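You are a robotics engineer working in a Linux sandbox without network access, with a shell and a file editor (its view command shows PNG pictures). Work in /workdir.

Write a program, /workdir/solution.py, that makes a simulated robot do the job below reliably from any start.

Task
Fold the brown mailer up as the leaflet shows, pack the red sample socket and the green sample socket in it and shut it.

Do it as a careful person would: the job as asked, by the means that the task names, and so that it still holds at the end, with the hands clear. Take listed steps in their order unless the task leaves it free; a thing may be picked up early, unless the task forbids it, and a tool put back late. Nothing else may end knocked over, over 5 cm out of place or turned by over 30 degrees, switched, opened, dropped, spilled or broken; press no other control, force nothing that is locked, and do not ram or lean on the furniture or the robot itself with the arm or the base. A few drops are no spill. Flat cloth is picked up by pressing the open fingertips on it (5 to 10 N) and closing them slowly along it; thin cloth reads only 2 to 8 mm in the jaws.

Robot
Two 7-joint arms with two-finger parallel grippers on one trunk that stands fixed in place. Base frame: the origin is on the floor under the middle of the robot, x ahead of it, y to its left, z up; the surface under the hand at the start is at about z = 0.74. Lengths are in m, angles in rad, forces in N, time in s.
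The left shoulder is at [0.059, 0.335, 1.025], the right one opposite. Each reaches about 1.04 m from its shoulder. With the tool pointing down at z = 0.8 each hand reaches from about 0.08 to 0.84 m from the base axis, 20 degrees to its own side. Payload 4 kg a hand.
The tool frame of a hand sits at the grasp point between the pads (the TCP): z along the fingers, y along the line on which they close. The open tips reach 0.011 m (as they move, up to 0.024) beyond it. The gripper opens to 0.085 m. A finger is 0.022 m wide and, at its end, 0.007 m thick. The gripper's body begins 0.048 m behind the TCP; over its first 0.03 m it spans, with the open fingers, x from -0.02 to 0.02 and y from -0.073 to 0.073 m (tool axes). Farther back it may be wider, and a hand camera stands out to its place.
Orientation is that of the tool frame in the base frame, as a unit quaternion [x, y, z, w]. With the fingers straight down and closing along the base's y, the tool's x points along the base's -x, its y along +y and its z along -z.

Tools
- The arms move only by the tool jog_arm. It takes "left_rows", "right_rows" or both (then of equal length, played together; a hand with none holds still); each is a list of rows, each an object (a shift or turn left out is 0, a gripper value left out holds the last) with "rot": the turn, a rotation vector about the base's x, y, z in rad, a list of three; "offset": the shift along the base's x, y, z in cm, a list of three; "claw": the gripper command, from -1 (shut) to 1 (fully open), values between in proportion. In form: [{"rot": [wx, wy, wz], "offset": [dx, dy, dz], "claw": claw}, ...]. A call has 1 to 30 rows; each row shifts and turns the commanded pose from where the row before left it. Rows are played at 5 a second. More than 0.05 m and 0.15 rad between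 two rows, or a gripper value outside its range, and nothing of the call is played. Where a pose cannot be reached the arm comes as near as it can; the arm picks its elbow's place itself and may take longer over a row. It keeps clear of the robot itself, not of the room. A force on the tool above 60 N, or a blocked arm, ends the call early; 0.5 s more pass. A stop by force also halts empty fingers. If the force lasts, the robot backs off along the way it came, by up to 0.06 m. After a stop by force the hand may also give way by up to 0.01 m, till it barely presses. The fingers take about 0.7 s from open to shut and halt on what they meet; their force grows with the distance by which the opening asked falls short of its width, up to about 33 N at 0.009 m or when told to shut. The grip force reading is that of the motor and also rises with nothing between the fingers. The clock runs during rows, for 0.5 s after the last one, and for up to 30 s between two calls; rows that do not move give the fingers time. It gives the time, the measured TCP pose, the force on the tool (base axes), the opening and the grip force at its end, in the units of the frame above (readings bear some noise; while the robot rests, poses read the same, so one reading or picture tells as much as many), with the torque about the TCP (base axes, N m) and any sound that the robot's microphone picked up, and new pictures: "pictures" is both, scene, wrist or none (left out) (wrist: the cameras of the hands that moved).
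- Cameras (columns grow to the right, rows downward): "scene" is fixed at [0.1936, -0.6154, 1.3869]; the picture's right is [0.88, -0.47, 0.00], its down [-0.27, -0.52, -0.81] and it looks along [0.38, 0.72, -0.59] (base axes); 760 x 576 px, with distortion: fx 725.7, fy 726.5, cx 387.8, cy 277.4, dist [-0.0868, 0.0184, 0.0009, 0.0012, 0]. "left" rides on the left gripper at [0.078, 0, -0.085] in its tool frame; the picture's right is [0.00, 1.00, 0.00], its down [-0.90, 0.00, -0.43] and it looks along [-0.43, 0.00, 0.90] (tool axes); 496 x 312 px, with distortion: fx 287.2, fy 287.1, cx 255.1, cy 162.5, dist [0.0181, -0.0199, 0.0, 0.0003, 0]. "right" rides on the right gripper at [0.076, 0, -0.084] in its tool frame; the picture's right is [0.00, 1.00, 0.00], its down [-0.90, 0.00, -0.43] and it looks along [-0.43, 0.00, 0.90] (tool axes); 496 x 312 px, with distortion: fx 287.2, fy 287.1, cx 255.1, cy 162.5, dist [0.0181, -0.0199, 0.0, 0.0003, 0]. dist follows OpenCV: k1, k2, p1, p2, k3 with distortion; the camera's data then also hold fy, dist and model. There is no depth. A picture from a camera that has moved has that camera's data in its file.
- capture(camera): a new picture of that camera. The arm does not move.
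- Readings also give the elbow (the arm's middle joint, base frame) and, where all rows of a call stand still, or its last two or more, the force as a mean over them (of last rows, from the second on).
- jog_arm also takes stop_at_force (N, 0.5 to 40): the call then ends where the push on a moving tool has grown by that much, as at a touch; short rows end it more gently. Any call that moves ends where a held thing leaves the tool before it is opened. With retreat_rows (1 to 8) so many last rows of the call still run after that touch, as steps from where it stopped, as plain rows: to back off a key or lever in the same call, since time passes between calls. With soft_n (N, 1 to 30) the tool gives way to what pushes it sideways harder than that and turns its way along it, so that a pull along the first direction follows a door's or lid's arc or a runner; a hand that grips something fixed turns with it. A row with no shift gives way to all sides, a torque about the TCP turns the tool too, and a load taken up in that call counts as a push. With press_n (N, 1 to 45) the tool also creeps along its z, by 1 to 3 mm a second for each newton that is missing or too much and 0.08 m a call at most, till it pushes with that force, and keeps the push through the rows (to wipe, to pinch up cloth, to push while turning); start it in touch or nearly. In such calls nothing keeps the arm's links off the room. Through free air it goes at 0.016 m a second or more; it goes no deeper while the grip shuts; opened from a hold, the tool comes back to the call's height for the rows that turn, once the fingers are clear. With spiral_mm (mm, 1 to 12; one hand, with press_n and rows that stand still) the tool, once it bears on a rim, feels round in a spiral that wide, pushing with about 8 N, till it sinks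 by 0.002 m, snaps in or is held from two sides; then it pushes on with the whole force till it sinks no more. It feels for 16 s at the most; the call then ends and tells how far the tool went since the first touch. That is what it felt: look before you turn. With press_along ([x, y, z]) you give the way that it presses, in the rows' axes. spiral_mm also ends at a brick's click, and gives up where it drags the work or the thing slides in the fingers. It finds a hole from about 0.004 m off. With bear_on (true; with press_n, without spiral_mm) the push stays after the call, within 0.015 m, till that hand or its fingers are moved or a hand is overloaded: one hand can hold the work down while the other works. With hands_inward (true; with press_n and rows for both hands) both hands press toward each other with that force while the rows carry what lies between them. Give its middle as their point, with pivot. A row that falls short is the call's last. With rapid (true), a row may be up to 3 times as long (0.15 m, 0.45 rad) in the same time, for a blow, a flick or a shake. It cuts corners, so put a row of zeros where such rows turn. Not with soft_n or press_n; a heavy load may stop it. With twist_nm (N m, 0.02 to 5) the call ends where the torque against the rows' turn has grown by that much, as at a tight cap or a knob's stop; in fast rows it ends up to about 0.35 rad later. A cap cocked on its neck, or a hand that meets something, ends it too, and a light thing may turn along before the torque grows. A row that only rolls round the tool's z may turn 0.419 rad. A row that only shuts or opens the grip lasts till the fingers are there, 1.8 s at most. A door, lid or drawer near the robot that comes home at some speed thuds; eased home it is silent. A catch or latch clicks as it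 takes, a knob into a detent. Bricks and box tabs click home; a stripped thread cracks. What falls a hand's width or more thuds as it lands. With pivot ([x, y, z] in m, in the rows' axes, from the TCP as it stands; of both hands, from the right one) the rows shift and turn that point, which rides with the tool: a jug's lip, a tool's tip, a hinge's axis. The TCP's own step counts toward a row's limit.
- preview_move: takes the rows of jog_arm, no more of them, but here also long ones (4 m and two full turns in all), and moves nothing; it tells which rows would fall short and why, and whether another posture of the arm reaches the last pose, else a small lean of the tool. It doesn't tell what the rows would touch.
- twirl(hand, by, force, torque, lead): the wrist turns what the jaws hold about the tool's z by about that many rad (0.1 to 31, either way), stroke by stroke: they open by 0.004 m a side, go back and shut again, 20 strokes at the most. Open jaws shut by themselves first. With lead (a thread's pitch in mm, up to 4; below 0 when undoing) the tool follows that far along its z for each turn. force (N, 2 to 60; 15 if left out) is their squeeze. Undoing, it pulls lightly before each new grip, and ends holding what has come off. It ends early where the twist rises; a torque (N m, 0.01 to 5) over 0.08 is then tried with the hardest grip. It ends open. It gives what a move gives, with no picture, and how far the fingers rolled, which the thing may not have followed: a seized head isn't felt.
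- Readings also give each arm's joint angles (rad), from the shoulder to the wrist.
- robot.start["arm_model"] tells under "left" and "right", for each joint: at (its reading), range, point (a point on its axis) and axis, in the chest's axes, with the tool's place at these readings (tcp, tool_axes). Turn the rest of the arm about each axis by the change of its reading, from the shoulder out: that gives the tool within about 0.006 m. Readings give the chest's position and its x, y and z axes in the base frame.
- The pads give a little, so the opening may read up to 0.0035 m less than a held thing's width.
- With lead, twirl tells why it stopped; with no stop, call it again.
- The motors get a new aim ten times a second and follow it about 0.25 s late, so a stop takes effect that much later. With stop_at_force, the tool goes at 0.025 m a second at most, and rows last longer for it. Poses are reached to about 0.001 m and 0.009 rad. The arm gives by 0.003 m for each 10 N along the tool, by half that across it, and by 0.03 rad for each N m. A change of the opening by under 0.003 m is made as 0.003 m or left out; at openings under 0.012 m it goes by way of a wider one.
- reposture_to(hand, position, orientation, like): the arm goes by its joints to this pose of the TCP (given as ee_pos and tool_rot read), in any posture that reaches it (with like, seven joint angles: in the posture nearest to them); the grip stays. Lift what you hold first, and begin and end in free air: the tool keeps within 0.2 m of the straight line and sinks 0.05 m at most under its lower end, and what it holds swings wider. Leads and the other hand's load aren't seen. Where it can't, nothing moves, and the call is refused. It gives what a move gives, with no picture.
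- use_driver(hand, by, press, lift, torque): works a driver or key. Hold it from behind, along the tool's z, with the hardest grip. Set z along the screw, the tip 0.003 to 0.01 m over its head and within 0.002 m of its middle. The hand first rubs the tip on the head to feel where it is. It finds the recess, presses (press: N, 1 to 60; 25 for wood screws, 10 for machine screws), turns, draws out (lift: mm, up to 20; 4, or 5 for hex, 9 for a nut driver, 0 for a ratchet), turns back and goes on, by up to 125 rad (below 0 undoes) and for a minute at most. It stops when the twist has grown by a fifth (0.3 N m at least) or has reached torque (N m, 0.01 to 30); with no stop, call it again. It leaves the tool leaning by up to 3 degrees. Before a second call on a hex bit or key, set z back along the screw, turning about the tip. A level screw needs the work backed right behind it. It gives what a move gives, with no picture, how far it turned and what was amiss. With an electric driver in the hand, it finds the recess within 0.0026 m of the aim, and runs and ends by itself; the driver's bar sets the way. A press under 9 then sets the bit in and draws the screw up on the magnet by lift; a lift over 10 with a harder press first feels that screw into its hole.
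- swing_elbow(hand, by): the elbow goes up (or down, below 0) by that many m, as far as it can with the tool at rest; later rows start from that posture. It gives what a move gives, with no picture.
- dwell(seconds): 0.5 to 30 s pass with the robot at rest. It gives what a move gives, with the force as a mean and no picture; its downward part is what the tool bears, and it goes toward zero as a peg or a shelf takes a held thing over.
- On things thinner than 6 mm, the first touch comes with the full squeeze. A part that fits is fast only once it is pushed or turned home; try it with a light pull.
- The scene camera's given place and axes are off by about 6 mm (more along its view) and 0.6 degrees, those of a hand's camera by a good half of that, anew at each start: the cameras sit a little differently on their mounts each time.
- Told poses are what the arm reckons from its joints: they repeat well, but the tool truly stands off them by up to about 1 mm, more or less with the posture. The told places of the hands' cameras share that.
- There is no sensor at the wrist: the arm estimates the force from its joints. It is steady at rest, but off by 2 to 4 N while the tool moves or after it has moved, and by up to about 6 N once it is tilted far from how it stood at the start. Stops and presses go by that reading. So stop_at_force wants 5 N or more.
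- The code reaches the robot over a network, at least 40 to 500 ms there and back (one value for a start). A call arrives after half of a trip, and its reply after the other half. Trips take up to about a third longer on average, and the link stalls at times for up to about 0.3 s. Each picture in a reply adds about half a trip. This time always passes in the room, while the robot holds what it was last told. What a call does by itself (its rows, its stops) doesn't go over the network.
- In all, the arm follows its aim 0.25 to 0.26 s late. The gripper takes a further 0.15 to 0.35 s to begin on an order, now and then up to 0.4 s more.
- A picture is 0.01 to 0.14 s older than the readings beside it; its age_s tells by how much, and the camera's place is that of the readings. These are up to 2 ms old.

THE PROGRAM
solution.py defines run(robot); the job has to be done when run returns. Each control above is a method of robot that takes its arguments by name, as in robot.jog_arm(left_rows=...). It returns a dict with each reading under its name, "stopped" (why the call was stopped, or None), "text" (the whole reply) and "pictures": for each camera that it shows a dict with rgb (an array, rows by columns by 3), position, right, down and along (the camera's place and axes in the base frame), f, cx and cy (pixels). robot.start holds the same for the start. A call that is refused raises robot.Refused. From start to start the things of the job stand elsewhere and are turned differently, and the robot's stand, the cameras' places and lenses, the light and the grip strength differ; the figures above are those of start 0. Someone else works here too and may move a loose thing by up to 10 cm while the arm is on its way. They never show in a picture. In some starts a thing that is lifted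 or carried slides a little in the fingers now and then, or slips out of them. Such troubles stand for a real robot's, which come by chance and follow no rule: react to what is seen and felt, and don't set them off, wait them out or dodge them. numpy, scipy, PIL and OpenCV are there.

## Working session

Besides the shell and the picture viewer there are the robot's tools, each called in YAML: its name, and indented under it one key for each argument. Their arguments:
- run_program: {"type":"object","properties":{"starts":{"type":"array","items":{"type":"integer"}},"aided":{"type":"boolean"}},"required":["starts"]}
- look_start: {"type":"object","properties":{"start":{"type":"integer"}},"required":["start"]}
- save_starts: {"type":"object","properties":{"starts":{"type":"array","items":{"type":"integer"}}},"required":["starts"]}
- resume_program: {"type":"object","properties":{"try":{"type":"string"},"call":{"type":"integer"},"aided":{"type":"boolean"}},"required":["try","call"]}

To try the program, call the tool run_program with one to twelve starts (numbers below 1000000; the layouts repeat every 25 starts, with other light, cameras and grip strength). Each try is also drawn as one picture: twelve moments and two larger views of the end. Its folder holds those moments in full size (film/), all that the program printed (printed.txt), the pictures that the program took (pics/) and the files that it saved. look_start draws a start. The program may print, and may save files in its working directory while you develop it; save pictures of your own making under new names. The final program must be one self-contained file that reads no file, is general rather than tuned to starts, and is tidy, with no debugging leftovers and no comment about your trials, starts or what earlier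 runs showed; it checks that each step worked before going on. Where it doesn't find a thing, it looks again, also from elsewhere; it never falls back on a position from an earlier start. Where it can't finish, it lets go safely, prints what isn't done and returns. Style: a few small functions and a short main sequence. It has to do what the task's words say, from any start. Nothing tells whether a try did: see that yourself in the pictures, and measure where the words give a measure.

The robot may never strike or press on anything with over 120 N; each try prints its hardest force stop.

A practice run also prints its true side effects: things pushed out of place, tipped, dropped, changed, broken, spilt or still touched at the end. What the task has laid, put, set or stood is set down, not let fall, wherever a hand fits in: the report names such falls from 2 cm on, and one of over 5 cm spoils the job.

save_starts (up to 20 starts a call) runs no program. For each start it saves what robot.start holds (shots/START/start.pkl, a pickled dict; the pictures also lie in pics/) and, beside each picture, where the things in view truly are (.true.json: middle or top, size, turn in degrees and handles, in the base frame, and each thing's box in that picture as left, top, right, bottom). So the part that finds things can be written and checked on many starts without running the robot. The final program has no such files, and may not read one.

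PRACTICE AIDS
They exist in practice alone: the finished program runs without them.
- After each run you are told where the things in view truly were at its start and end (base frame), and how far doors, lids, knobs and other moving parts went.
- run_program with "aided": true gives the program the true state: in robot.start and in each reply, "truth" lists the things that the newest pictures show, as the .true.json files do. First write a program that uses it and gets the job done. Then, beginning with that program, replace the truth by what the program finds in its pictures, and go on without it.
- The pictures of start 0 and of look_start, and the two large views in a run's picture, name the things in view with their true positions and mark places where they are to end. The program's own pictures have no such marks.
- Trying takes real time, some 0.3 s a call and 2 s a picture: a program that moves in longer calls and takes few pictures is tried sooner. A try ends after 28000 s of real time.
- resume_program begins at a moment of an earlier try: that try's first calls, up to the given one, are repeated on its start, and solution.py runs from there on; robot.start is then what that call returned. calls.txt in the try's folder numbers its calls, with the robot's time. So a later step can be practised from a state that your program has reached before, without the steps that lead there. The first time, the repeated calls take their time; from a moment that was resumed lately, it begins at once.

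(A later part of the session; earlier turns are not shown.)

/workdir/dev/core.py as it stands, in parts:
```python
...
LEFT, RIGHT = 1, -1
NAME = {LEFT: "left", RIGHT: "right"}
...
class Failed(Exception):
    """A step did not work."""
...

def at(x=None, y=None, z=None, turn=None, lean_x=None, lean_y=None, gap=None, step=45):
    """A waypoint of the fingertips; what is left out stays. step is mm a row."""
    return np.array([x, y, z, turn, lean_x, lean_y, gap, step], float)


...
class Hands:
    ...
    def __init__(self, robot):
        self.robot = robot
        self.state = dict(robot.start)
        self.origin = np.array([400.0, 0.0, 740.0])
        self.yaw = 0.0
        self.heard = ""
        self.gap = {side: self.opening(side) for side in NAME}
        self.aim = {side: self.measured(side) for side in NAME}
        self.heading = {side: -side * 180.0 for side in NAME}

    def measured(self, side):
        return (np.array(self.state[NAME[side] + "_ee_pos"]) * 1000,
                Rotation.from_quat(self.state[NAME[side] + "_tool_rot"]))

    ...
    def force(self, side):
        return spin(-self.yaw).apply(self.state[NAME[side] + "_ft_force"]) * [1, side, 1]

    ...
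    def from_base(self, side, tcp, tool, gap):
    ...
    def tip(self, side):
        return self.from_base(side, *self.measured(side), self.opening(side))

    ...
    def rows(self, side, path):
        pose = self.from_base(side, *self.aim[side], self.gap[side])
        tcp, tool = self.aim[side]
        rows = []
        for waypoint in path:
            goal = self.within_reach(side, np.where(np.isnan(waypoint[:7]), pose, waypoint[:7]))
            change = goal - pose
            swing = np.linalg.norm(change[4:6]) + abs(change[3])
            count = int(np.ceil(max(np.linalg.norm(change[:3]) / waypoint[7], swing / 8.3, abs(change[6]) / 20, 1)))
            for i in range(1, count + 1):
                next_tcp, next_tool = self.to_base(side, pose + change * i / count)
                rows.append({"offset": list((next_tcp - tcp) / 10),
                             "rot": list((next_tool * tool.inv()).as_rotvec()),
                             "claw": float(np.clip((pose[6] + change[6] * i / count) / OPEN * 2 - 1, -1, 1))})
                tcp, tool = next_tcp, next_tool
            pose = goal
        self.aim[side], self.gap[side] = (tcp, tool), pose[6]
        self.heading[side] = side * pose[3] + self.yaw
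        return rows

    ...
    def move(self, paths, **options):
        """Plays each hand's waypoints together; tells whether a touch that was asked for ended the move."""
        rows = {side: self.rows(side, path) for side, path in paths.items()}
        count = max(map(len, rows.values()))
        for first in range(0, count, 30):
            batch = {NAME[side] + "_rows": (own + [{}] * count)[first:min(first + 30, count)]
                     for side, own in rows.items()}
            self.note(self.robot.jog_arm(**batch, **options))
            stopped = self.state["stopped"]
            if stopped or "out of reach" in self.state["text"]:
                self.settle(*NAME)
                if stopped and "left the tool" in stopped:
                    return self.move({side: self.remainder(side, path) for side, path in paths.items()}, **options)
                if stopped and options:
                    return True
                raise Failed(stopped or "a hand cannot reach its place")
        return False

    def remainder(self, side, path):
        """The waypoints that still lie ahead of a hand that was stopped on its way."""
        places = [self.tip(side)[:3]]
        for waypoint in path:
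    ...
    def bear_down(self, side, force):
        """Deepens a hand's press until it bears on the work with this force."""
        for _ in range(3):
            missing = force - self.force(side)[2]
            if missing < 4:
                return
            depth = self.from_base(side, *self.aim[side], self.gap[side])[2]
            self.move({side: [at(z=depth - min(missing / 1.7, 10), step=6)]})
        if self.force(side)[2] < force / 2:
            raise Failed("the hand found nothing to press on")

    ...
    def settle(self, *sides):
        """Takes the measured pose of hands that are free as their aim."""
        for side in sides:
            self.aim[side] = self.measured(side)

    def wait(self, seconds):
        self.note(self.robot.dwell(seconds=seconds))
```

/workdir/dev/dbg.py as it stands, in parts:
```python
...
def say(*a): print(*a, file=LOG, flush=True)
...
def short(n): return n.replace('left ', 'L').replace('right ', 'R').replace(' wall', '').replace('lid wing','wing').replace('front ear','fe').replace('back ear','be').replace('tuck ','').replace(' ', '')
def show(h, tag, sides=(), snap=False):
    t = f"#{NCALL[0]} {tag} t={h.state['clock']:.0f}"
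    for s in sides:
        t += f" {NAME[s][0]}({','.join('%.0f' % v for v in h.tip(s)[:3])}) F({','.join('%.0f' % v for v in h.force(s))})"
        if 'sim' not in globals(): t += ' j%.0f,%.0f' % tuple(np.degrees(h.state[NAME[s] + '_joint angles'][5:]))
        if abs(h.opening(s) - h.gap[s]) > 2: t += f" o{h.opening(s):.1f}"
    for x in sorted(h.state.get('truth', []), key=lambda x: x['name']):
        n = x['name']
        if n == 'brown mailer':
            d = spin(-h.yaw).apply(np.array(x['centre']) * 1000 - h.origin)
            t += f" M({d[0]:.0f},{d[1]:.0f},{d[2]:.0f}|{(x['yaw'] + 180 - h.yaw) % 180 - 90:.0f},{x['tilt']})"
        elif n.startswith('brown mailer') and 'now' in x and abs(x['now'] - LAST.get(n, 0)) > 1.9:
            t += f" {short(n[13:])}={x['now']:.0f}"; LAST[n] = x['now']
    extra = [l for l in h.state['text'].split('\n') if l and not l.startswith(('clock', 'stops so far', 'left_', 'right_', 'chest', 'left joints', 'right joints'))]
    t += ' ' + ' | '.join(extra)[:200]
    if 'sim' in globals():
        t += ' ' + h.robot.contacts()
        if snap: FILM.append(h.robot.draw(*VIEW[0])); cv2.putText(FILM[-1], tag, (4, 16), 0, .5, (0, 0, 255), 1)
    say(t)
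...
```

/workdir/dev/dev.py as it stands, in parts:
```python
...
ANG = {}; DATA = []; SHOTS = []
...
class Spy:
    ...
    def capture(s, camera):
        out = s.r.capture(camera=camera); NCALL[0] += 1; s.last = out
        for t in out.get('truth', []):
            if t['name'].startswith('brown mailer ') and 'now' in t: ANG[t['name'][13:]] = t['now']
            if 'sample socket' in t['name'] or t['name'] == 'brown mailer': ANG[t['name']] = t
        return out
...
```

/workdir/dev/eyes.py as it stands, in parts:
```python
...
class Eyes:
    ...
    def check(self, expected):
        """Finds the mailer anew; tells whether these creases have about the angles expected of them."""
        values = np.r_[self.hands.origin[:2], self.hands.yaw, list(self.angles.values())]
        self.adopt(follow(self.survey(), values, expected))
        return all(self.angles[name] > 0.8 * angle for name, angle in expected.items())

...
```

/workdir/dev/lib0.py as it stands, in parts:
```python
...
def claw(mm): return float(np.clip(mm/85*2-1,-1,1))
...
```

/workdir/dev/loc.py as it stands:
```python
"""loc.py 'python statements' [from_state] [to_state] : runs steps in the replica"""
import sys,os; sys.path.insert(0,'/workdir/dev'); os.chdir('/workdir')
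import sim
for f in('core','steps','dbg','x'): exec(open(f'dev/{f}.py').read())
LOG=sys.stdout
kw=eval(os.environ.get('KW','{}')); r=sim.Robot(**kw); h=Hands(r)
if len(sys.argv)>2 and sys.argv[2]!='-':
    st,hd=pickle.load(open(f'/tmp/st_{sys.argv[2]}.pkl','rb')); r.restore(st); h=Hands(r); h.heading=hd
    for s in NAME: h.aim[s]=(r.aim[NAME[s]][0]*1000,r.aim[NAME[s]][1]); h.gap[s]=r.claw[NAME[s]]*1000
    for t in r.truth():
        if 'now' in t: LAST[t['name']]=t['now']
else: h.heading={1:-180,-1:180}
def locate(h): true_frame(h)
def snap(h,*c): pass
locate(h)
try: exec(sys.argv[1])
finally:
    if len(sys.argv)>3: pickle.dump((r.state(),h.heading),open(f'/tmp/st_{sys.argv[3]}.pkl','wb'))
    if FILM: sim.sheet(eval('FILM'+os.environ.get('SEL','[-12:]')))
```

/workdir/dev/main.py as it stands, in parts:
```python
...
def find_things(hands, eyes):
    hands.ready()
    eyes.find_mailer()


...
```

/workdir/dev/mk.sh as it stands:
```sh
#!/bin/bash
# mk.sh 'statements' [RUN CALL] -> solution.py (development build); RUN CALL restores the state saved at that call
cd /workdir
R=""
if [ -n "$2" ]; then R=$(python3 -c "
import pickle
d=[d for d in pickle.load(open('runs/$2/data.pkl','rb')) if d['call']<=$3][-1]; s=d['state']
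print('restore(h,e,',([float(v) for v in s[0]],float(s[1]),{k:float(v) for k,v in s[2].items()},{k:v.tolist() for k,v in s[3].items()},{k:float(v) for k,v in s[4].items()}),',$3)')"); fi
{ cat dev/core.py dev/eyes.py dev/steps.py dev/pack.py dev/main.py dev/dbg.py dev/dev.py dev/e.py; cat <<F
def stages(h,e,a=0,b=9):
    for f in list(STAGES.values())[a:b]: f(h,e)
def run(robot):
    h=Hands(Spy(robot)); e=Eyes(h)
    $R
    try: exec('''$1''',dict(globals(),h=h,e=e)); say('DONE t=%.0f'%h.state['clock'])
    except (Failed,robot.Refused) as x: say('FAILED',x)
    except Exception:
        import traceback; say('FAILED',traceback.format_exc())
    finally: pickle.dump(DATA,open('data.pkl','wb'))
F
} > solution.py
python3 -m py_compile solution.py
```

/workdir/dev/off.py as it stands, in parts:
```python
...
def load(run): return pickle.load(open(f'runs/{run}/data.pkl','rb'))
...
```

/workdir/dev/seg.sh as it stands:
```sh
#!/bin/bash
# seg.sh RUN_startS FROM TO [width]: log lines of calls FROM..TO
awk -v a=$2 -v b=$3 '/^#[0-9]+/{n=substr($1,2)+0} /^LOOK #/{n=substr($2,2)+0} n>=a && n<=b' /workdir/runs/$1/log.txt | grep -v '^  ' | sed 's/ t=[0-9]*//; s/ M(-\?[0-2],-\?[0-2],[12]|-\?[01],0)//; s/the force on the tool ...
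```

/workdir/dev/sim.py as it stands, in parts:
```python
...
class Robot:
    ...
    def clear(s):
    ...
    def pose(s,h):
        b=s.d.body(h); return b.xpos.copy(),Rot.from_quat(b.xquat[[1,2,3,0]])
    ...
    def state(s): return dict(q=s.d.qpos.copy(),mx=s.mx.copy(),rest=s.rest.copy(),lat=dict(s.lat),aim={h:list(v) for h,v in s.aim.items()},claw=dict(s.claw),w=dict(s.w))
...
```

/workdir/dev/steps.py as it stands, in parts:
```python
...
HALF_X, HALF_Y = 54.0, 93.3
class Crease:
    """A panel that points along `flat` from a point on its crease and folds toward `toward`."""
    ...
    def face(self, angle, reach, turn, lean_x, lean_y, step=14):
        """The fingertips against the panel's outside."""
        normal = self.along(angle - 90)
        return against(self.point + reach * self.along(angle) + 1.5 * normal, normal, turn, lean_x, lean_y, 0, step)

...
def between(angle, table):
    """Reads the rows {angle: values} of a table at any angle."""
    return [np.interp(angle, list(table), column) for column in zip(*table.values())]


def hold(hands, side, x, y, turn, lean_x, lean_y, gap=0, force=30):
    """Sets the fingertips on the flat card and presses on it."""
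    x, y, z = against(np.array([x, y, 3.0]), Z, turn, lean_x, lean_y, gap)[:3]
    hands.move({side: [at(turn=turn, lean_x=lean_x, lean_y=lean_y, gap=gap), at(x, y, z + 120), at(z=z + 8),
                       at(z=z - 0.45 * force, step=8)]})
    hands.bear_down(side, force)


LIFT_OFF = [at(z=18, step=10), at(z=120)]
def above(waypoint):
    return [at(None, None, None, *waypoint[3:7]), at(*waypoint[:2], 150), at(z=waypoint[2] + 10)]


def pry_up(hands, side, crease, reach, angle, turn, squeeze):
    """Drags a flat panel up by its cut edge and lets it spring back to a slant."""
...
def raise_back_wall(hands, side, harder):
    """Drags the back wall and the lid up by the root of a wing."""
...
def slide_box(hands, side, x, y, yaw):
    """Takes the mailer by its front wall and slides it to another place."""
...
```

```bash
cd /workdir && dev/seg.sh 039_start143 134 169 190 | head -40; echo; dev/seg.sh 039_start128 93 111 190 | head -20; echo; dev/seg.sh 039_start147 99 106 260
```

```text
#134 ears l(87,185,149) F(-2,0,1) j55,153 
#136  r(-7,44,4) F(-5,4,22) j23,-123 
#137 down r(-7,44,3) F(-7,7,32) j23,-123 
#138 ears l(52,134,44) F(1,-1,1) j12,143 back=87 Lbe=24 
#139 ears l(26,62,6) F(-3,2,0) j-17,137 M(5,-2,1|-4,0) back=71 Lbe=132 Lwing=47 
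#140 wait M(5,-2,1|-4,0) 
#141 ears l(35,164,39) F(-2,-1,1) j15,144 M(6,-1,1|-4,0) back=56 Lbe=74 
#142 ears l(-82,124,37) F(-2,-0,-0) j28,109 M(6,-1,1|-4,0) lid=6 
#143 ears l(-14,62,6) F(2,3,6) j18,129 M(6,-1,1|-4,0) Lfe=148 
#144 wait M(6,-1,1|-4,0) 
#145 ears l(-2,210,150) F(-2,-1,-1) j56,149 M(6,-1,1|-4,0) front=77 Lfe=87 
#146 ears r(-7,44,123) F(-0,-0,-0) j42,-124 M(5,-1,1|-4,0) 
#147  l(-6,150,249) F(-1,-1,0) j58,128 r(-14,155,253) F(-0,-1,-1) j55,-25 M(5,-1,1|-4,0) Lwing=24 
#150  l(-6,151,248) F(-1,-1,0) j61,-3 r(-13,156,254) F(-1,-1,0) j53,131 M(5,-1,1|-4,0) 
LOOK #152 ears L (369,86,2) e(2,-0,0.5) mis0.004 Lfe=89/87 Lbe=73/74
#153 ears r(81,191,154) F(0,-0,-1) j39,157 
#154  l(2,40,4) F(-6,2,39) j14,-144 
#155 ears r(44,139,49) F(1,0,-1) j-4,148 
#156 ears r(20,68,11) F(1,-1,-1) j-30,150 
#157 wait 
#158 ears r(28,171,44) F(0,-0,-1) j-10,147 
#159 ears r(-89,131,42) F(-1,-1,-0) j24,124 
#160 ears r(-23,68,10) F(1,0,-0) j10,145 front=82 Rfe=139 
#161 wait 
#162 ears r(-7,216,155) F(-0,0,-0) j39,153 front=77 Rfe=81 
#163 ears l(1,40,118) F(-1,-0,-1) j36,-136 
#164  l(-7,150,249) F(-2,0,1) j62,-49 r(-13,157,254) F(1,-0,-1) j52,127 
#167  l(-6,151,250) F(-2,-2,1) j98,76 r(-13,157,253) F(1,0,1) j54,-29 
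LOOK #169 ears R NOT (369,85,1) e(1,-1,0.4) mis0.004 Rfe=86/81 Rbe=0/-1

#93 ears l(79,186,148) F(-1,-1,-3) j67,169 
#95  r(-2,39,4) F(-7,3,20) j46,-115 
#96 down r(-1,39,4) F(-10,5,29) j46,-115 
#97 ears l(45,136,53) F(3,2,18) j40,155 back=86 Lbe=22 lid=1 
#98 ears l(17,62,8) F(-2,-1,-1) j-18,133 back=76 Lbe=136 
#99 wait 
#100 ears l(26,166,39) F(0,-2,-2) j43,153 back=56 Lbe=63 
#101 ears l(-91,125,37) F(1,1,-0) j44,113 
#102 ears l(-23,64,6) F(4,0,3) j45,140 Lfe=150 
#103 wait 
#104 ears l(-10,211,150) F(0,-1,-2) j72,154 front=77 Lfe=88 
#105 ears r(-2,40,121) F(1,-1,-2) j60,-119 flap=1 
#106  l(-15,151,249) F(0,-0,-2) j68,131 r(-9,150,250) F(1,-1,0) j64,-33 
#109  l(-15,153,249) F(0,-1,0) j64,-3 r(-9,151,250) F(1,0,-2) j68,116 
LOOK #111 ears L NOT (451,206,11) e(0,-0,-0.3) mis0.012 Lfe=91/88 Lbe=62/64

LOOK #99 ears L (418,30,-3) e(0,1,-0.4) Lfe=79/80 Lbe=85/86
#100 ears r(-11,180,225) F(2,1,-0) j58,175 o33.5 right hand out of reach, approached as far as the arm can: row 3 (row 3: joint 3, 7 at its end (1 is at the shoulder); short by 0.007 m and 0.017 rad)
STOPPED ears R a hand cannot reach its place
#101  l(-10,150,250) F(-3,2,3) j60,-12 r(-10,150,250) F(2,2,0) j58,162 
#104  l(-10,150,250) F(-2,0,-1) j61,129 r(-10,151,250) F(2,1,-0) j67,1 
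LOOK #106 ears R NOT (418,30,-3) e(0,1,-0.3) Rfe=-1/-1 Rbe=-1/0
```

```bash
cd /workdir && for s in 128 143 147 138 139 148 136 129; do echo "== $s: $(grep -E '^#[0-9]+  t=.* l\(.* r\(' runs/039_start$s/log.txt | awk 'NR%2==1' | sed -E 's/^(#[0-9]+) .*l\(([-0-9,]+)\) F.* r\(([-0-9,]+)\) F.*/\1 \2 \3/' | awk '{split($2,a,",");split($3,b,","); printf "%s l%d,%d,%d r%d,%d,%d | ",$1,a[1]+10,a[2]-150,a[3]-250,b[1]+10,b[2]-150,b[3]-250}')"; done; grep -c 'left the tool' runs/039_start*/log.txt; grep -h -i 'stopped' runs/039_start143/calls.txt | head
```

```text
== 128: #3 l0,1,0 r0,0,0 | #9 l0,1,0 r0,0,1 | #26 l-1,3,0 r0,0,1 | #42 l-1,3,0 r0,1,3 | #59 l-2,2,0 r0,1,2 | #73 l-4,2,-1 r1,0,1 | #87 l-5,2,-1 r0,1,1 | #106 l-5,1,-1 r1,0,0 | #125 l-5,2,-2 r1,0,0 | #144 l-6,2,-1 r0,0,1 | #163 l-7,4,-1 r0,0,0 | #180 l-7,3,-2 r0,1,1 | #198 l-9,4,-2 r0,2,1 | #216 l-9,4,-1 r1,1,0 | #234 l-10,4,-1 r0,0,0 | 
== 143: #2 l0,0,0 r-1,0,1 | #8 l0,0,0 r0,1,1 | #19 l-1,0,0 r0,0,0 | #35 l-1,0,-1 r0,0,0 | #53 l0,0,0 r-1,0,-1 | #59 l110,80,-1 r110,81,-2 | #65 l70,109,-1 r69,110,-2 | #71 l190,-1,-1 r190,0,-1 | #87 l1,0,-2 r-1,1,0 | #101 l1,-1,-2 r0,2,1 | #107 l113,78,-1 r109,83,1 | #113 l-46,151,-1 r-52,154,3 | #128 l4,0,-2 r-4,3,4 | #147 l4,0,-1 r-4,5,3 | #164 l3,0,-1 r-3,7,4 | #182 l3,1,0 r-2,8,4 | #200 l5,1,0 r-2,6,4 | #218 l5,1,-1 r-1,5,4 | 
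== 147: #1 l0,0,1 r0,0,0 | #7 l0,0,1 r-1,0,-1 | #25 l0,0,2 r0,1,1 | #31 l111,81,2 r109,81,0 | #47 l1,2,2 r-2,2,-1 | #61 l1,1,3 r-2,2,1 | #76 l3,1,4 r-4,2,2 | #94 l4,2,2 r-3,1,2 | #101 l0,0,0 r0,0,0 | #110 l0,0,0 r-1,0,0 | #119 l0,0,0 r0,0,0 | #128 l0,0,0 r0,0,0 | 
== 138: #1 l0,0,1 r0,0,0 | #7 l0,-1,0 r1,1,1 | #25 l-1,0,2 r1,2,2 | #42 l0,-1,1 r-2,0,1 | #57 l0,-1,3 r-1,1,2 | #71 l-1,-1,2 r-3,-1,1 | #89 l-1,-1,3 r-2,-1,0 | #107 l0,-1,4 r-2,-1,0 | #126 l-1,-1,4 r-5,0,-1 | #142 l0,-1,3 r-5,-1,-2 | #162 l1,1,-2 r-1,-1,-2 | #197 l0,0,0 r0,0,-1 | #230 l0,0,1 r1,0,-2 | #249 l0,4,-3 r1,0,-1 | 
== 139: #1 l0,0,1 r0,1,0 | #7 l0,0,0 r0,1,0 | #25 l0,1,2 r0,2,1 | #44 l0,1,1 r-1,1,1 | #50 l111,82,2 r109,83,1 | #66 l2,2,1 r-3,2,1 | #81 l3,2,1 r-5,3,1 | #96 l4,-1,1 r-5,1,1 | #115 l3,-1,2 r-5,1,1 | #133 l3,-1,2 r-4,1,0 | #151 l3,-1,2 r-5,1,-2 | #167 l4,-2,0 r-5,1,0 | #203 l0,0,0 r0,1,0 | #223 l0,1,-1 r0,0,0 | #242 l-1,1,-1 r0,1,0 | #261 l0,2,0 r-1,-1,-2 | 
== 148: #2 l0,1,0 r-1,1,0 | #8 l-1,1,0 r0,0,0 | #26 l-1,0,0 r-1,1,0 | #45 l-1,1,-1 r0,2,0 | #61 l-1,1,0 r0,2,0 | #76 l-1,1,-1 r1,1,0 | #82 l108,81,0 r111,82,1 | #97 l-3,1,-2 r1,1,1 | #114 l-3,2,0 r2,1,2 | #132 l-3,0,0 r2,2,1 | #151 l-2,2,0 r2,2,0 | #167 l-1,2,-1 r2,1,-1 | #204 l1,1,1 r0,0,-2 | #238 l-1,1,2 r1,0,1 | #257 l0,2,-3 r0,-1,0 | #276 l0,2,-2 r0,0,-1 | 
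== 136: #1 l0,0,0 r0,1,0 | #7 l-1,-1,0 r-1,1,0 | #25 l-1,-1,1 r-1,2,0 | #31 l109,80,2 r111,82,0 | #37 l-50,150,0 r-49,152,0 | #52 l1,0,-1 r1,3,0 | #66 l1,-2,0 r1,3,0 | #72 l111,79,0 r111,84,0 | #78 l-51,150,-1 r-49,154,-1 | #93 l0,0,-2 r2,3,-1 | #111 l0,0,-1 r2,4,-1 | #128 l0,0,-2 r2,5,0 | #146 l-1,1,-2 r1,5,-2 | #164 l1,1,-2 r2,7,-1 | #182 l0,0,-1 r2,7,-1 | #198 l1,0,-1 r2,7,-1 | #226 l2,1,-2 r2,7,-1 | #255 l2,1,-1 r2,8,-2 | #285 l2,1,-2 r2,9,0 | #315 l2,0,0 r0,9,1 | #345 l2,0,0 r0,8,1 | 
== 129: #2 l0,0,0 r0,0,0 | #8 l0,0,1 r0,0,1 | #26 l0,0,2 r1,0,1 | #45 l202,-2,-73 r-14,-79,-145 | 
runs/039_start128/log.txt:0
runs/039_start129/log.txt:0
runs/039_start136/log.txt:0
runs/039_start138/log.txt:0
runs/039_start139/log.txt:0
runs/039_start143/log.txt:0
runs/039_start147/log.txt:0
runs/039_start148/log.txt:0
```

```bash
cd /workdir && sed -n 1,5p runs/039_start143/calls.txt; dev/seg.sh 039_start143 58 133 230 | head -70
```

```text
1 15.8 s reposture_to
2 18.2 s jog_arm
3 18.6 s capture
4 19.2 s capture
5 25.1 s jog_arm
LOOK #58 front R (336,84,-8) e(1,-1,0.9) front=79/79
#59  l(100,230,249) F(0,-1,1) j84,125 r(100,231,248) F(-1,-0,1) j83,86 
#62  l(100,230,249) F(0,-1,1) j84,125 r(99,231,248) F(-2,1,0) j83,86 
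#65  l(60,259,249) F(-0,-1,1) j68,-14 r(59,260,248) F(-1,-0,0) j65,-55 
#68  l(-59,298,248) F(1,-2,1) j72,140 r(-61,300,249) F(-1,-0,-0) j71,120 
#71  l(180,149,249) F(-1,-1,0) j75,138 r(180,150,249) F(-1,-0,0) j58,116 
#74 _back_wa l(236,102,8) F(-0,-1,2) j61,114 
#75  r(-5,-11,4) F(-1,7,31) j48,65 
#76 down r(-5,-11,4) F(-3,8,35) j48,65 
#77 p l(225,102,0) F(11,-2,9) j57,111 
#78 p l(199,105,77) F(6,1,1) j63,113 back=14 Lwing=8 lid=24 
#79 p l(238,103,0) F(-1,-1,1) j60,114 back=-0 Lwing=0 lid=5 
#80 _back_wa l(54,103,141) F(1,-1,-0) j47,127 back=85 Lwing=6 lid=16 
#81 wait 
#82 _back_wa l(197,180,229) F(-2,-2,1) j77,138 back=41 Lwing=1 lid=8 
#83 _back_wa r(-5,-9,119) F(-0,-1,-0) j60,75 
#84  l(-9,150,248) F(-0,-1,1) j64,132 r(-10,151,249) F(0,-0,1) j45,114 
#87  l(-9,150,248) F(-1,-1,1) j64,2 r(-11,151,250) F(0,0,-1) j48,-44 
LOOK #89 raise_back L (336,85,-8) e(2,-1,0.4) back=41/?
#90 e_back_w l(251,9,228) F(-1,-2,1) j87,116 
#92  r(-0,196,2) F(-5,5,31) j-2,90 
#94 e_back_w l(-119,7,115) F(1,-1,1) j36,74 lid=19 flap=2 
#95 wait 
#96 e_back_w l(131,199,240) F(-2,-1,0) j81,124 back=76 
#97 e_back_w r(-1,197,120) F(-0,-0,-0) j30,102 lid=9 
#98  l(-9,149,249) F(-0,-1,1) j69,121 r(-10,151,251) F(-1,-1,-0) j46,109 
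#101  l(-9,149,248) F(-0,-2,1) j63,0 r(-10,152,251) F(-1,-0,-0) j48,-43 
LOOK #103 crease_back L (335,85,-8) e(1,-1,0.4) back=76/?
#104  l(103,229,249) F(-1,-2,0) j85,124 r(100,233,251) F(0,-0,1) j78,95 
#107  l(103,228,249) F(-1,-2,1) j85,124 r(99,233,251) F(-1,0,1) j77,95 
#110  l(63,260,249) F(2,-3,0) j68,-15 r(59,262,253) F(-1,-1,-1) j66,-50 
#113  l(-56,301,249) F(2,-3,1) j76,135 r(-62,304,253) F(-1,0,1) j72,119 
#116  l(183,151,249) F(-1,-1,0) j76,136 r(178,154,254) F(-0,-2,0) j57,127 
#120 front r(-56,14,40) F(-1,-0,1) j40,-158 
#121 grip0 r(-57,14,40) F(-0,0,1) j40,-158 o2.9 M(-4,1,1|1,0) back=73 front=90 
#122 front r(-57,14,40) F(-1,1,5) j40,-158 o2.9 M(-4,1,1|1,0) 
#123 _box r(-57,14,40) F(-0,0,0) j40,-158 o2.9 M(-4,1,2|1,0) 
#124 _box r(-57,14,40) F(-2,-1,1) j41,-145 o2.9 M(-4,2,1|1,0) back=71 
#125 ront_go r(-58,14,40) F(-2,-1,2) j41,-145 o2.9 M(-4,2,2|1,0) 
#126 grip28 r(-58,14,40) F(-2,-1,2) j41,-145 M(-4,2,1|1,0) front=79 
#127 ront_go r(-68,173,104) F(-1,-1,1) j39,-129 M(-4,2,1|1,0) 
#128  l(-6,150,248) F(-0,-1,2) j59,125 r(-14,153,254) F(-1,0,-0) j56,-23 M(-4,2,1|1,0) 
#131  l(-7,150,249) F(-2,-1,1) j61,-4 r(-14,155,253) F(-0,-1,-0) j54,143 M(-4,2,1|1,0) 
LOOK #133 slide_box R (362,86,5) e(1,-1,0.3)
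```

```bash
cd /workdir
python3 - <<'E'
import pickle
for s in (138,139,148,136,147):
    D=pickle.load(open(f'runs/039_start{s}/data.pkl','rb'))
    print(s,' | '.join(f"{d['tag'][:9]} f{d['state'][2]['front']:.0f} b{d['state'][2]['back']:.0f} l{d['state'][2]['lid']:.0f}" for d in D if not d['tag'].startswith('scan'))[:520])
E
for s in 138 136 148; do grep -oE '^#[0-9]+ [a-z_0-9]* t=[0-9]+|back=[0-9]+' runs/039_start$s/log.txt | awk '/^#/{h=$0;next}{printf "%s %s; ",h,$0}' | cut -c1-700; echo; done
```

```text
138 flat f0 b0 l0 | front R f78 b0 l-0 | raise_bac f78 b41 l8 | crease_ba f78 b76 l12 | slide_box f78 b70 l11 | ears L f76 b71 l1 | ears R f77 b72 l1 | raise R f77 b71 l0 | raise L f76 b71 l-1 | lock_firs f78 b74 l1 | lock_firs f78 b72 l1 | lock_firs f78 b56 l9 | lock_firs f78 b58 l11
139 flat f0 b0 l0 | front R N f2 b1 l-1 | front R f76 b1 l-1 | raise_bac f76 b42 l7 | crease_ba f76 b76 l9 | slide_box f77 b69 l8 | ears L f75 b72 l9 | ears R f76 b73 l2 | raise R f76 b72 l2 | raise L f75 b72 l2 | lock_firs f77 b70 l7 | lock_firs f77 b70 l8 | lock_firs f75 b68 l9 | lock_firs f77 b69 l8
148 flat f0 b0 l0 | front L N f-0 b-0 l0 | front L f78 b-0 l0 | raise_bac f78 b41 l6 | crease_ba f78 b76 l10 | slide_box f78 b70 l9 | ears L f77 b69 l2 | ears R f77 b72 l1 | raise R f76 b72 l1 | raise L f75 b72 l1 | lock_firs f78 b73 l1 | lock_firs f78 b56 l5 | lock_firs f78 b65 l1 | lock_firs f78 b74 l1
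136 flat f0 b0 l0 | front R f79 b0 l0 | raise_bac f79 b41 l5 | crease_ba f79 b76 l9 | slide_box f79 b71 l8 | ears L f78 b73 l3 | ears R f78 b73 l1 | raise R N f78 b73 l1 | raise R N f78 b73 l1 | raise R f77 b73 l1 | raise L f77 b73 l1 | lock_firs f87 b86 l-1 | lock_seco f88 b88 l-0 | lock_seco f88 b88 l-1 | lock_seco f89 b88 l1 | lock_seco f74 b-23 l3
147 flat f0 b0 l0 | front R f79 b1 l-1 | raise_bac f79 b40 l8 | crease_ba f79 b75 l12 | slide_box f78 b70 l11 | ears L f77 b74 l11 | ears R NO f77 b74 l11 | ears R NO f77 b74 l11 | ears R NO f77 b74 l11 | ears R NO f77 b74 l11
#36 p t=86 back=12; #38 _back_wa t=93 back=84; #40 _back_wa t=101 back=40; #45  t=112 back=41; #55 e_back_w t=148 back=76; #60  t=159 back=76; #64 grip0 t=167 back=73; #67 _box t=170 back=71; #80 ears t=199 back=87; #81 ears t=202 back=76; #83 ears t=211 back=72; #98 ears t=250 back=87; #99 ears t=253 back=76; #101 ears t=262 back=72; #154 first_si t=408 back=70; #160 off t=422 back=75; #165  t=434 back=74; #200  t=509 back=72; #209 e_walls t=539 back=73; #220 _side_wa t=560 back=62; #233  t=583 back=56; #244 _side_wa t=617 back=66; #252  t=636 back=58; 

#48 _back_wa t=107 back=86; #50 _back_wa t=114 back=41; #55  t=124 back=41; #64 e_back_w t=159 back=77; #69  t=169 back=76; #86 grip0 t=203 back=73; #102 ears t=242 back=86; #103 ears t=245 back=76; #105 ears t=254 back=74; #119 ears t=291 back=84; #120 ears t=294 back=76; #122 ears t=302 back=74; #232 second_s t=589 back=87; 

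#55 p t=151 back=14; #57 _back_wa t=158 back=86; #59 _back_wa t=166 back=41; #64  t=177 back=41; #74 e_back_w t=212 back=76; #79  t=223 back=76; #87 grip0 t=242 back=73; #90 _box t=245 back=71; #102 ears t=269 back=84; #103 ears t=272 back=76; #105 ears t=281 back=71; #120 ears t=320 back=87; #121 ears t=323 back=75; #158 _side_wa t=425 back=73; #196 _side_wa t=514 back=83; #198  t=516 back=77; #199 grip85 t=518 back=75; #204  t=528 back=73; #210 side_wal t=550 back=73; #219 _side_wa t=570 back=60; #238  t=603 back=56; #249 _side_wa t=638 back=67; #257  t=655 back=65; #268 _side_wa t=693 back=76; #276  t=710 back=74; 
```

```bash
cd /workdir && cp -r dev dev_bak8 && python3 - <<'E'
import re
p='dev/core.py'; s=open(p).read()
s=s.replace("""        self.aim = {side: self.measured(side) for side in NAME}
        self.heading""","""        self.goal = {side: self.measured(side) for side in NAME}
        self.aim = dict(self.goal)
        self.heading""")
s=s.replace("""        pose = self.from_base(side, *self.aim[side], self.gap[side])
        tcp, tool = self.aim[side]
""","""        pose = self.from_base(side, *self.goal[side], self.gap[side])
        tcp, tool = self.aim[side]
""")
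s=s.replace("swing / 8.3","swing / 7.5")
s=s.replace("def at(x=None, y=None, z=None, turn=None, lean_x=None, lean_y=None, gap=None, step=45):","def at(x=None, y=None, z=None, turn=None, lean_x=None, lean_y=None, gap=None, step=42):")
s=s.replace("""        self.aim[side], self.gap[side] = (tcp, tool), pose[6]
""","""        self.aim[side] = self.goal[side] = tcp, tool
        self.gap[side] = pose[6]
""")
s=s.replace("""                raise Failed(stopped or "a hand cannot reach its place")
        return False
""","""                raise Failed(stopped or "a hand cannot reach its place")
        for side in paths:
            if self.tip(side)[2] > 100 and np.linalg.norm(self.force(side)) < 7:
                self.aim[side] = self.measured(side)
        return False
""")
s=s.replace("depth = self.from_base(side, *self.aim[side], self.gap[side])[2]","depth = self.from_base(side, *self.goal[side], self.gap[side])[2]")
s=s.replace("""            self.aim[side] = self.measured(side)

    def wait""","""            self.aim[side] = self.goal[side] = self.measured(side)

    def wait""")
open(p,'w').write(s)
p='dev/dbg.py'; s=open(p).read()
s=s.replace("""t += ' j%.0f,%.0f' % tuple(np.degrees(h.state[NAME[s] + '_joint angles'][5:]))""","""t += ' j%.0f,%.0f,%.0f' % tuple(np.degrees(h.state[NAME[s] + '_joint angles'])[[2, 5, 6]])""")
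open(p,'w').write(s)
p='dev/loc.py'; s=open(p).read()
s=s.replace("h.gap[s]=r.claw[NAME[s]]*1000","h.gap[s]=r.claw[NAME[s]]*1000; h.goal[s]=h.aim[s]")
s=s.replace("('core','steps','dbg','x')","('core','steps','dbg','e')")
open(p,'w').write(s)
E
cat > dev/e.py <<'E'
def snap(h, *cams):
    if 'sim' in globals(): return
    for c in cams: h.robot.capture(camera=c)
    say('   ', ' '.join(f'{short(k)}={v:.0f}' for k, v in sorted(ANG.items()) if not isinstance(v, dict) and abs(v) > 3)); ANG.clear()
def slow(h, side, path, *cams):
    for w in path:
        h.move({side: [w]}); snap(h, *cams)
def front_test(hands, side, depths, hold_s=5):
    wall = Crease((-HALF_X, 25, 1.5), -X, Z)
    drag = {12: (2, 13, 0), 16: (7, 15, 0), 30: (6, 20, 5), 50: (3, 20, 10), 85: (1, 14, 10)}
    def edge(angle):
        squeeze, under, lean_y = between(angle, drag)
        return wall.edge(angle, 69, squeeze, -180, under, lean_y, step=8)
    hold(hands, -side, 26, 25, 0, 22, 22, force=37)
    hands.move({side: above(wall.edge(0, 74, 0, -180))})
    pry_up(hands, side, wall, 69, 42, -180, 15)
    hands.move({side: [edge(a) for a in (12, 16, 23, 30, 40, 50, 65, 85)]})
    for z in depths:
        hands.move({side: [wall.face(a, r, -180, 0, 10) for a, r in ((100, 57), (115, 59), (128, 63), (140, 68))] + [at(0, z=z, step=6)]})
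        hands.wait(hold_s); snap(hands, NAME[side])
        hands.move({side: [wall.face(a, r, -180, 0, 10) for a, r in ((140, 66), (115, 59), (90, 57))] + [at(-90, z=58)]})
        hands.wait(3); snap(hands, NAME[side])
    hands.move({side: [at(z=120)]})
    hands.move({-side: LIFT_OFF})
def back_test(hands, side, angles, hold_s=5):
    wall = Crease((HALF_X, 10, 1.5), X, Z)
    hands.move({side: [at(250, 130, 230, -160, 0, 10, 0), at(y=10)]})
    hold(hands, -side, 0, 200, -170, 0, 14)
    hands.move({side: [wall.edge(a, 236, 0, -160, 20, 10) for a in (42, 55, 70, 90)]})
    for angle in angles:
        hands.move({side: [wall.face(a, 218, -160, 0, 10, step=25) for a in (105, 120, 135, 149)]})
        hands.move({side: [wall.face(a, r, -160, 5, 10, step=20) for a, r in ((146, 140), (141, 66))]})
        hands.move({side: [wall.face(angle, 66, -160, 5, 10, step=6)]})
        hands.wait(hold_s); snap(hands, NAME[side])
        hands.move({side: [wall.face(a, r, -160, 5, 10, step=20) for a, r in ((138, 66), (142, 140))] + [wall.face(a, 218, -160, 0, 10, step=25) for a in (144, 130, 110, 92, 75)]})
        hands.wait(3); snap(hands, NAME[side])
    hands.move({side: [at(130, 200, 240)]})
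    hands.move({-side: LIFT_OFF})
def exp(h, e):
    find_things(h, e)
    long = h.origin[0] > 430
    front_test(h, RIGHT, (40, 32, 24, 16) if not long else (40, 32), 30 if long else 5); e.check({'front': 85})
    raise_back_wall(h, RIGHT, 2); e.check({'back': 42})
    back_test(h, RIGHT, (150, 158, 166, 174) if not long else (150, 158), 30 if long else 5); e.check({'back': 85})
    slide_box(h, RIGHT, h.origin[0] + 20, h.origin[1], 0); e.check({'back': 85, 'front': 85})
E
python3 dev/loc.py 'front_test(h,RIGHT,(32,16),1); raise_back_wall(h,RIGHT,0); back_test(h,RIGHT,(160,),1)' 2>&1 | cut -c1-220
```

```text
#2  t=10 l(16,20,9) F(5,7,42) o-2.3 M(-0,-0,1|0,0)  
#3 _test t=14 r(-139,25,10) F(0,-0,0) M(-0,-0,1|0,0)  
#4 p t=16 r(-134,25,0) F(-25,0,18) M(-0,-0,1|0,0)  
#5 p t=19 r(-116,27,45) F(-24,3,14) M(2,-1,1|1,0) front=40  
#6 p t=21 r(-144,25,1) F(0,-0,0) M(2,-1,1|1,0) front=17  
#7 _test t=24 r(-72,25,55) F(-3,-0,-1) M(2,-1,1|1,0) front=83  R.aplate>front:8N
#8 _test t=27 r(-11,23,39) F(-19,2,20) M(2,-1,1|1,0) front=146 Lfe=-11 Rfe=-11  R.aplate>front:4N L~R:15 L.coupler~front:8 acoupler/acoupler
#9 wait t=28 M(2,-1,1|1,0)  L.coupler~front:8 L~R:14 acoupler/acoupler
#10 _test t=30 r(-90,25,58) F(0,-0,0) M(2,-1,1|1,0) front=81 Lfe=-0 Rfe=-0  R.aplate>front:0N L.coupler~front:8 L~R:15 acoupler/acoupler
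#11 wait t=33 M(2,-1,1|1,0)  
#12 _test t=37 r(-7,23,30) F(-12,4,42) M(2,-1,1|1,0) front=154 Lfe=-63 Rfe=-63  R.aplate>front:0N L.aplate>front:27N L~R:10 L.coupler~front:7 L.knuckle~front:6 acoupler/acoupler
#13 wait t=38 M(2,-1,1|1,0) Lfe=-65 Rfe=-65  L.aplate>front:27N L.knuckle~front:7 L~R:10 acoupler/acoupler
#14 _test t=40 r(-90,25,58) F(0,-0,0) M(2,-1,1|1,0) front=88 Lfe=-52 Rfe=-52  L.aplate>front:15N L.knuckle~front:7 L~R:10 acoupler/acoupler
#15 wait t=43 M(2,-1,1|1,0)  
#16 _test t=44 r(-90,25,120) F(0,-0,0) M(2,-1,1|1,0)  
#17 _test t=46 l(16,20,120) F(0,0,0) M(3,1,1|1,0)  
#18 _back_wa t=50 r(236,104,10) F(0,-0,0) M(3,1,1|1,0)  L~R:-14 acoupler/acoupler
#20  t=58 l(-4,-10,5) F(-3,-0,48) M(3,1,1|1,0)  
#21 p t=60 r(228,104,0) F(20,1,18) M(3,1,1|1,0)  
#22 p t=65 r(199,106,77) F(6,3,1) M(2,1,1|1,0) back=10 lid=35 Rwing=6  
#23 p t=67 r(237,104,2) F(0,-0,0) M(2,1,1|1,0) back=-0 lid=13 Rwing=-0  
#24 _back_wa t=72 r(54,105,143) F(2,3,4) M(2,1,1|1,0) back=73 lid=42 Rwing=7  R.bplate>Rlidwing:8N L.wrist~tuckflap:-0
#25 wait t=74 M(2,1,1|1,0)  R.bplate>Rlidwing:3N L.wrist~tuckflap:-0
#26 _back_wa t=78 r(195,179,229) F(0,-0,0) M(2,1,1|1,0) back=38 lid=24 Rwing=-0  R.bplate>Rlidwing:6N L.wrist~tuckflap:0
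#27 _back_wa t=80 l(-4,-10,120) F(0,0,0) M(2,1,1|1,0)  
#28 test t=81 r(250,10,230) F(0,-0,0) M(2,1,1|1,0)  
#29  t=85 l(-1,195,4) F(-1,4,41) M(2,1,1|1,0)  
#30 test t=90 r(67,8,218) F(1,-0,0) M(0,1,1|1,0) back=63 lid=38 flap=2  R.bplate>tuckflap:1N R.knuckle~tuckflap:8
#31 test t=93 r(-120,8,116) F(-0,1,1) M(-4,1,1|-1,0) back=115 lid=46  R.bplate>tuckflap:1N
#32 test t=95 r(19,8,49) F(13,-7,23) M(-4,1,1|-1,0) back=54 front=149 Lfe=-57 lid=137 Rfe=-57 flap=0  
#33 test t=96 r(2,7,31) F(6,0,19) M(-6,1,1|-1,0) back=48 front=162 Lfe=-84 Lwing=-5 lid=149 Rfe=-84 Rwing=-5  
#34 wait t=97 M(-6,1,2|-1,0)  
#35 test t=103 r(124,8,212) F(0,-0,0) M(-3,2,1|0,0) back=64 front=93 Lfe=-72 Lwing=0 lid=87 Rfe=-72 Rwing=0  
#36 wait t=106 M(-4,2,1|0,0)  
#37 test t=107 r(130,200,240) F(0,-0,0) M(-4,2,2|0,0)  
#38 test t=109 l(-1,195,120) F(0,0,0) M(-4,3,1|0,0)  
```

```bash
cd /workdir && sed -i 's/hold(hands, -side, 26, 25/hold(hands, -side, 30, 25/; s/(40, 32, 24, 16) if not long else (40, 32)/(42, 36, 30, 24) if not long else (50, 42)/; s/(150, 158, 166, 174) if not long else (150, 158)/(146, 154, 162, 170) if not long else (141, 150)/' dev/e.py && dev/mk.sh 'exp(h,e)'
```

```text
(no output)
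```

run_program:
  starts: [5,6]
  aided: true

```text
start 5: the program ran to its end; ended at 313 s after 127 calls; force stops 0; side effects: none; picture: runs/041_start5/film.png
truly, at the start (base frame, m): brown mailer middle [0.395, 0.037, 0.741], turned -86.0 degrees; red sample socket middle [0.522, 0.271, 0.768], turned -152.0 degrees; brown mailer inside top [0.399, 0.037, 0.743], turned -86.0 degrees; green sample socket middle [0.526, -0.193, 0.768], turned -18.0 degrees; socket lid middle [0.527, -0.189, 0.794], turned to -0.0 degrees (shut 0.0, open 115.0); socket lid middle [0.524, 0.267, 0.794], turned to -0.0 degrees (shut 0.0, open 115.0); brown mailer right back ear middle [0.489, -0.071, 0.741], turned to 0.0 degrees (shut 90.0, open 0.0); brown mailer right lid wing middle [0.576, -0.059, 0.741], turned to 0.0 degrees (shut 90.0, open 0.0); brown mailer right inner wall middle [0.408, -0.166, 0.741], turned to 0.0 degrees (shut 90.0, open 0.0); brown mailer right wall top middle [0.406, -0.129, 0.741], turned to 0.0 degrees (shut 90.0, open 0.0); brown mailer right outer wall middle [0.403, -0.091, 0.741], turned to -0.0 degrees (shut 90.0, open 0.0); caged glass middle [0.463, -0.345, 0.794], turned 0.0 degrees; brown mailer left back ear middle [0.474, 0.156, 0.741], turned to 0.0 degrees (shut 90.0, open 0.0); brown mailer left lid wing middle [0.562, 0.156, 0.741], turned to 0.0 degrees (shut 90.0, open 0.0); brown mailer left wall top middle [0.384, 0.202, 0.741], turned to 0.0 degrees (shut 90.0, open 0.0); brown mailer left inner wall middle [0.381, 0.24, 0.741], turned to 0.0 degrees (shut 90.0, open 0.0)
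truly, at the end (base frame, m): brown mailer middle [0.41, 0.034, 0.741], turned -90.0 degrees; red sample socket middle [0.522, 0.271, 0.768], turned -152.0 degrees; brown mailer inside top [0.414, 0.034, 0.743], turned -90.0 degrees; green sample socket middle [0.526, -0.193, 0.768], turned -18.0 degrees; brown mailer right lid wing middle [0.459, -0.074, 0.863], turned to -0.0 degrees (shut 90.0, open 0.0); brown mailer left lid wing middle [0.46, 0.141, 0.863], turned to -0.0 degrees (shut 90.0, open 0.0); brown mailer tuck flap middle [0.456, 0.034, 0.946], turned to 1.1 degrees (shut 90.0, open 0.0); brown mailer lid middle [0.46, 0.034, 0.863], turned to -0.6 degrees (shut 90.0, open 0.0); brown mailer right front ear middle [0.343, -0.076, 0.775], turned to -34.1 degrees (shut 90.0, open 0.0); brown mailer left front ear middle [0.343, 0.144, 0.775], turned to -34.7 degrees (shut 90.0, open 0.0); brown mailer right back ear middle [0.476, -0.076, 0.775], turned to -33.9 degrees (shut 90.0, open 0.0); brown mailer left back ear middle [0.476, 0.144, 0.775], turned to -33.9 degrees (shut 90.0, open 0.0); socket lid middle [0.527, -0.189, 0.794], turned to -0.0 degrees (shut 0.0, open 115.0); socket lid middle [0.524, 0.267, 0.794], turned to -0.0 degrees (shut 0.0, open 115.0); brown mailer right wall top middle [0.41, -0.132, 0.742], turned to -0.1 degrees (shut 90.0, open 0.0); brown mailer right outer wall middle [0.41, -0.094, 0.742], turned to 0.2 degrees (shut 90.0, open 0.0)
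truly, parts that move: socket lid turns from 0 (shut) to 115 (open) degrees: -0 at the start, -0 to -0 on the way, -0 at the end; socket lid turns from 0 (shut) to 115 (open) degrees: -0 at the start, -0 to -0 on the way, -0 at the end; brown mailer right back ear turns from 90 (shut) to 0 (open) degrees: 0 at the start, -68.3 to 0.3 on the way, -33.9 at the end; brown mailer right lid wing turns from 90 (shut) to 0 (open) degrees: 0 at the start, 0 to 9.7 on the way, -0 at the end; brown mailer right inner wall turns from 90 (shut) to 0 (open) degrees: 0 at the start, -0.1 to 0 on the way, -0.1 at the end; brown mailer right wall top turns from 90 (shut) to 0 (open) degrees: 0 at the start, -0.1 to 0 on the way, -0.1 at the end; brown mailer right outer wall turns from 90 (shut) to 0 (open) degrees: -0 at the start, -0 to 0.4 on the way, 0.2 at the end; brown mailer left back ear turns from 90 (shut) to 0 (open) degrees: 0 at the start, -68.3 to 0.1 on the way, -33.9 at the end

start 6: the program ran to its end; ended at 331 s after 99 calls; force stops 0; side effects: none; picture: runs/041_start6/film.png
truly, at the start (base frame, m): brown mailer middle [0.465, 0.051, 0.741], turned -86.0 degrees; red sample socket middle [0.671, 0.252, 0.768], turned 142.0 degrees; brown mailer inside top [0.469, 0.052, 0.743], turned -86.0 degrees; green sample socket middle [0.711, -0.238, 0.768], turned -140.0 degrees; caged glass middle [0.563, -0.345, 0.794], turned 0.0 degrees; brown mailer right inner wall middle [0.479, -0.151, 0.741], turned to 0.0 degrees (shut 90.0, open 0.0); thumb nut middle [0.413, -0.325, 0.747], turned -90.0 degrees; brown mailer right wall top middle [0.476, -0.114, 0.741], turned to 0.0 degrees (shut 90.0, open 0.0); brown mailer left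 inner wall middle [0.451, 0.254, 0.741], turned to 0.0 degrees (shut 90.0, open 0.0); brown mailer left wall top middle [0.454, 0.217, 0.741], turned to 0.0 degrees (shut 90.0, open 0.0); socket lid middle [0.713, -0.241, 0.794], turned to -0.0 degrees (shut 0.0, open 115.0); brown mailer right outer wall middle [0.474, -0.076, 0.741], turned to -0.0 degrees (shut 90.0, open 0.0); thumb nut middle [0.413, -0.385, 0.747], turned -90.0 degrees; brown mailer left outer wall middle [0.456, 0.179, 0.741], turned to -0.0 degrees (shut 90.0, open 0.0); socket lid middle [0.668, 0.248, 0.794], turned to -0.0 degrees (shut 0.0, open 115.0); green plug middle [0.492, 0.392, 0.746], turned 90.0 degrees
truly, at the end (base frame, m): brown mailer middle [0.488, 0.049, 0.741], turned -90.0 degrees; red sample socket middle [0.671, 0.252, 0.768], turned 142.0 degrees; brown mailer inside top [0.492, 0.049, 0.743], turned -90.0 degrees; green sample socket middle [0.711, -0.238, 0.768], turned -140.0 degrees; brown mailer right lid wing middle [0.55, -0.058, 0.862], turned to 1.1 degrees (shut 90.0, open 0.0); brown mailer left lid wing middle [0.551, 0.157, 0.862], turned to -0.0 degrees (shut 90.0, open 0.0); brown mailer tuck flap middle [0.549, 0.049, 0.946], turned to 1.2 degrees (shut 90.0, open 0.0); brown mailer lid middle [0.551, 0.049, 0.862], turned to 8.5 degrees (shut 90.0, open 0.0); brown mailer right front ear middle [0.428, -0.064, 0.774], turned to -8.2 degrees (shut 90.0, open 0.0); brown mailer left front ear middle [0.428, 0.163, 0.774], turned to -8.2 degrees (shut 90.0, open 0.0); brown mailer right back ear middle [0.55, -0.064, 0.774], turned to -8.0 degrees (shut 90.0, open 0.0); brown mailer left back ear middle [0.55, 0.163, 0.774], turned to -8.0 degrees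 (shut 90.0, open 0.0); brown mailer right wall top middle [0.488, -0.117, 0.742], turned to -0.0 degrees (shut 90.0, open 0.0); brown mailer right outer wall middle [0.488, -0.079, 0.742], turned to 0.1 degrees (shut 90.0, open 0.0); brown mailer left wall top middle [0.488, 0.215, 0.742], turned to -0.5 degrees (shut 90.0, open 0.0); brown mailer left outer wall middle [0.488, 0.177, 0.742], turned to 0.3 degrees (shut 90.0, open 0.0)
truly, parts that move: brown mailer right inner wall turns from 90 (shut) to 0 (open) degrees: 0 at the start, 0 to 0 on the way, -0 at the end; brown mailer right wall top turns from 90 (shut) to 0 (open) degrees: 0 at the start, 0 to 0 on the way, -0 at the end; brown mailer left inner wall turns from 90 (shut) to 0 (open) degrees: 0 at the start, 0 to 0.8 on the way, 0.5 at the end; brown mailer left wall top turns from 90 (shut) to 0 (open) degrees: 0 at the start, -0.8 to 0 on the way, -0.5 at the end; socket lid turns from 0 (shut) to 115 (open) degrees: -0 at the start, -0 to -0 on the way, -0 at the end; brown mailer right outer wall turns from 90 (shut) to 0 (open) degrees: -0 at the start, -0 to 0.1 on the way, 0.1 at the end; brown mailer left outer wall turns from 90 (shut) to 0 (open) degrees: -0 at the start, -0.1 to 0.5 on the way, 0.3 at the end; socket lid turns from 0 (shut) to 115 (open) degrees: -0 at the start, -0 to -0 on the way, -0 at the end
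```

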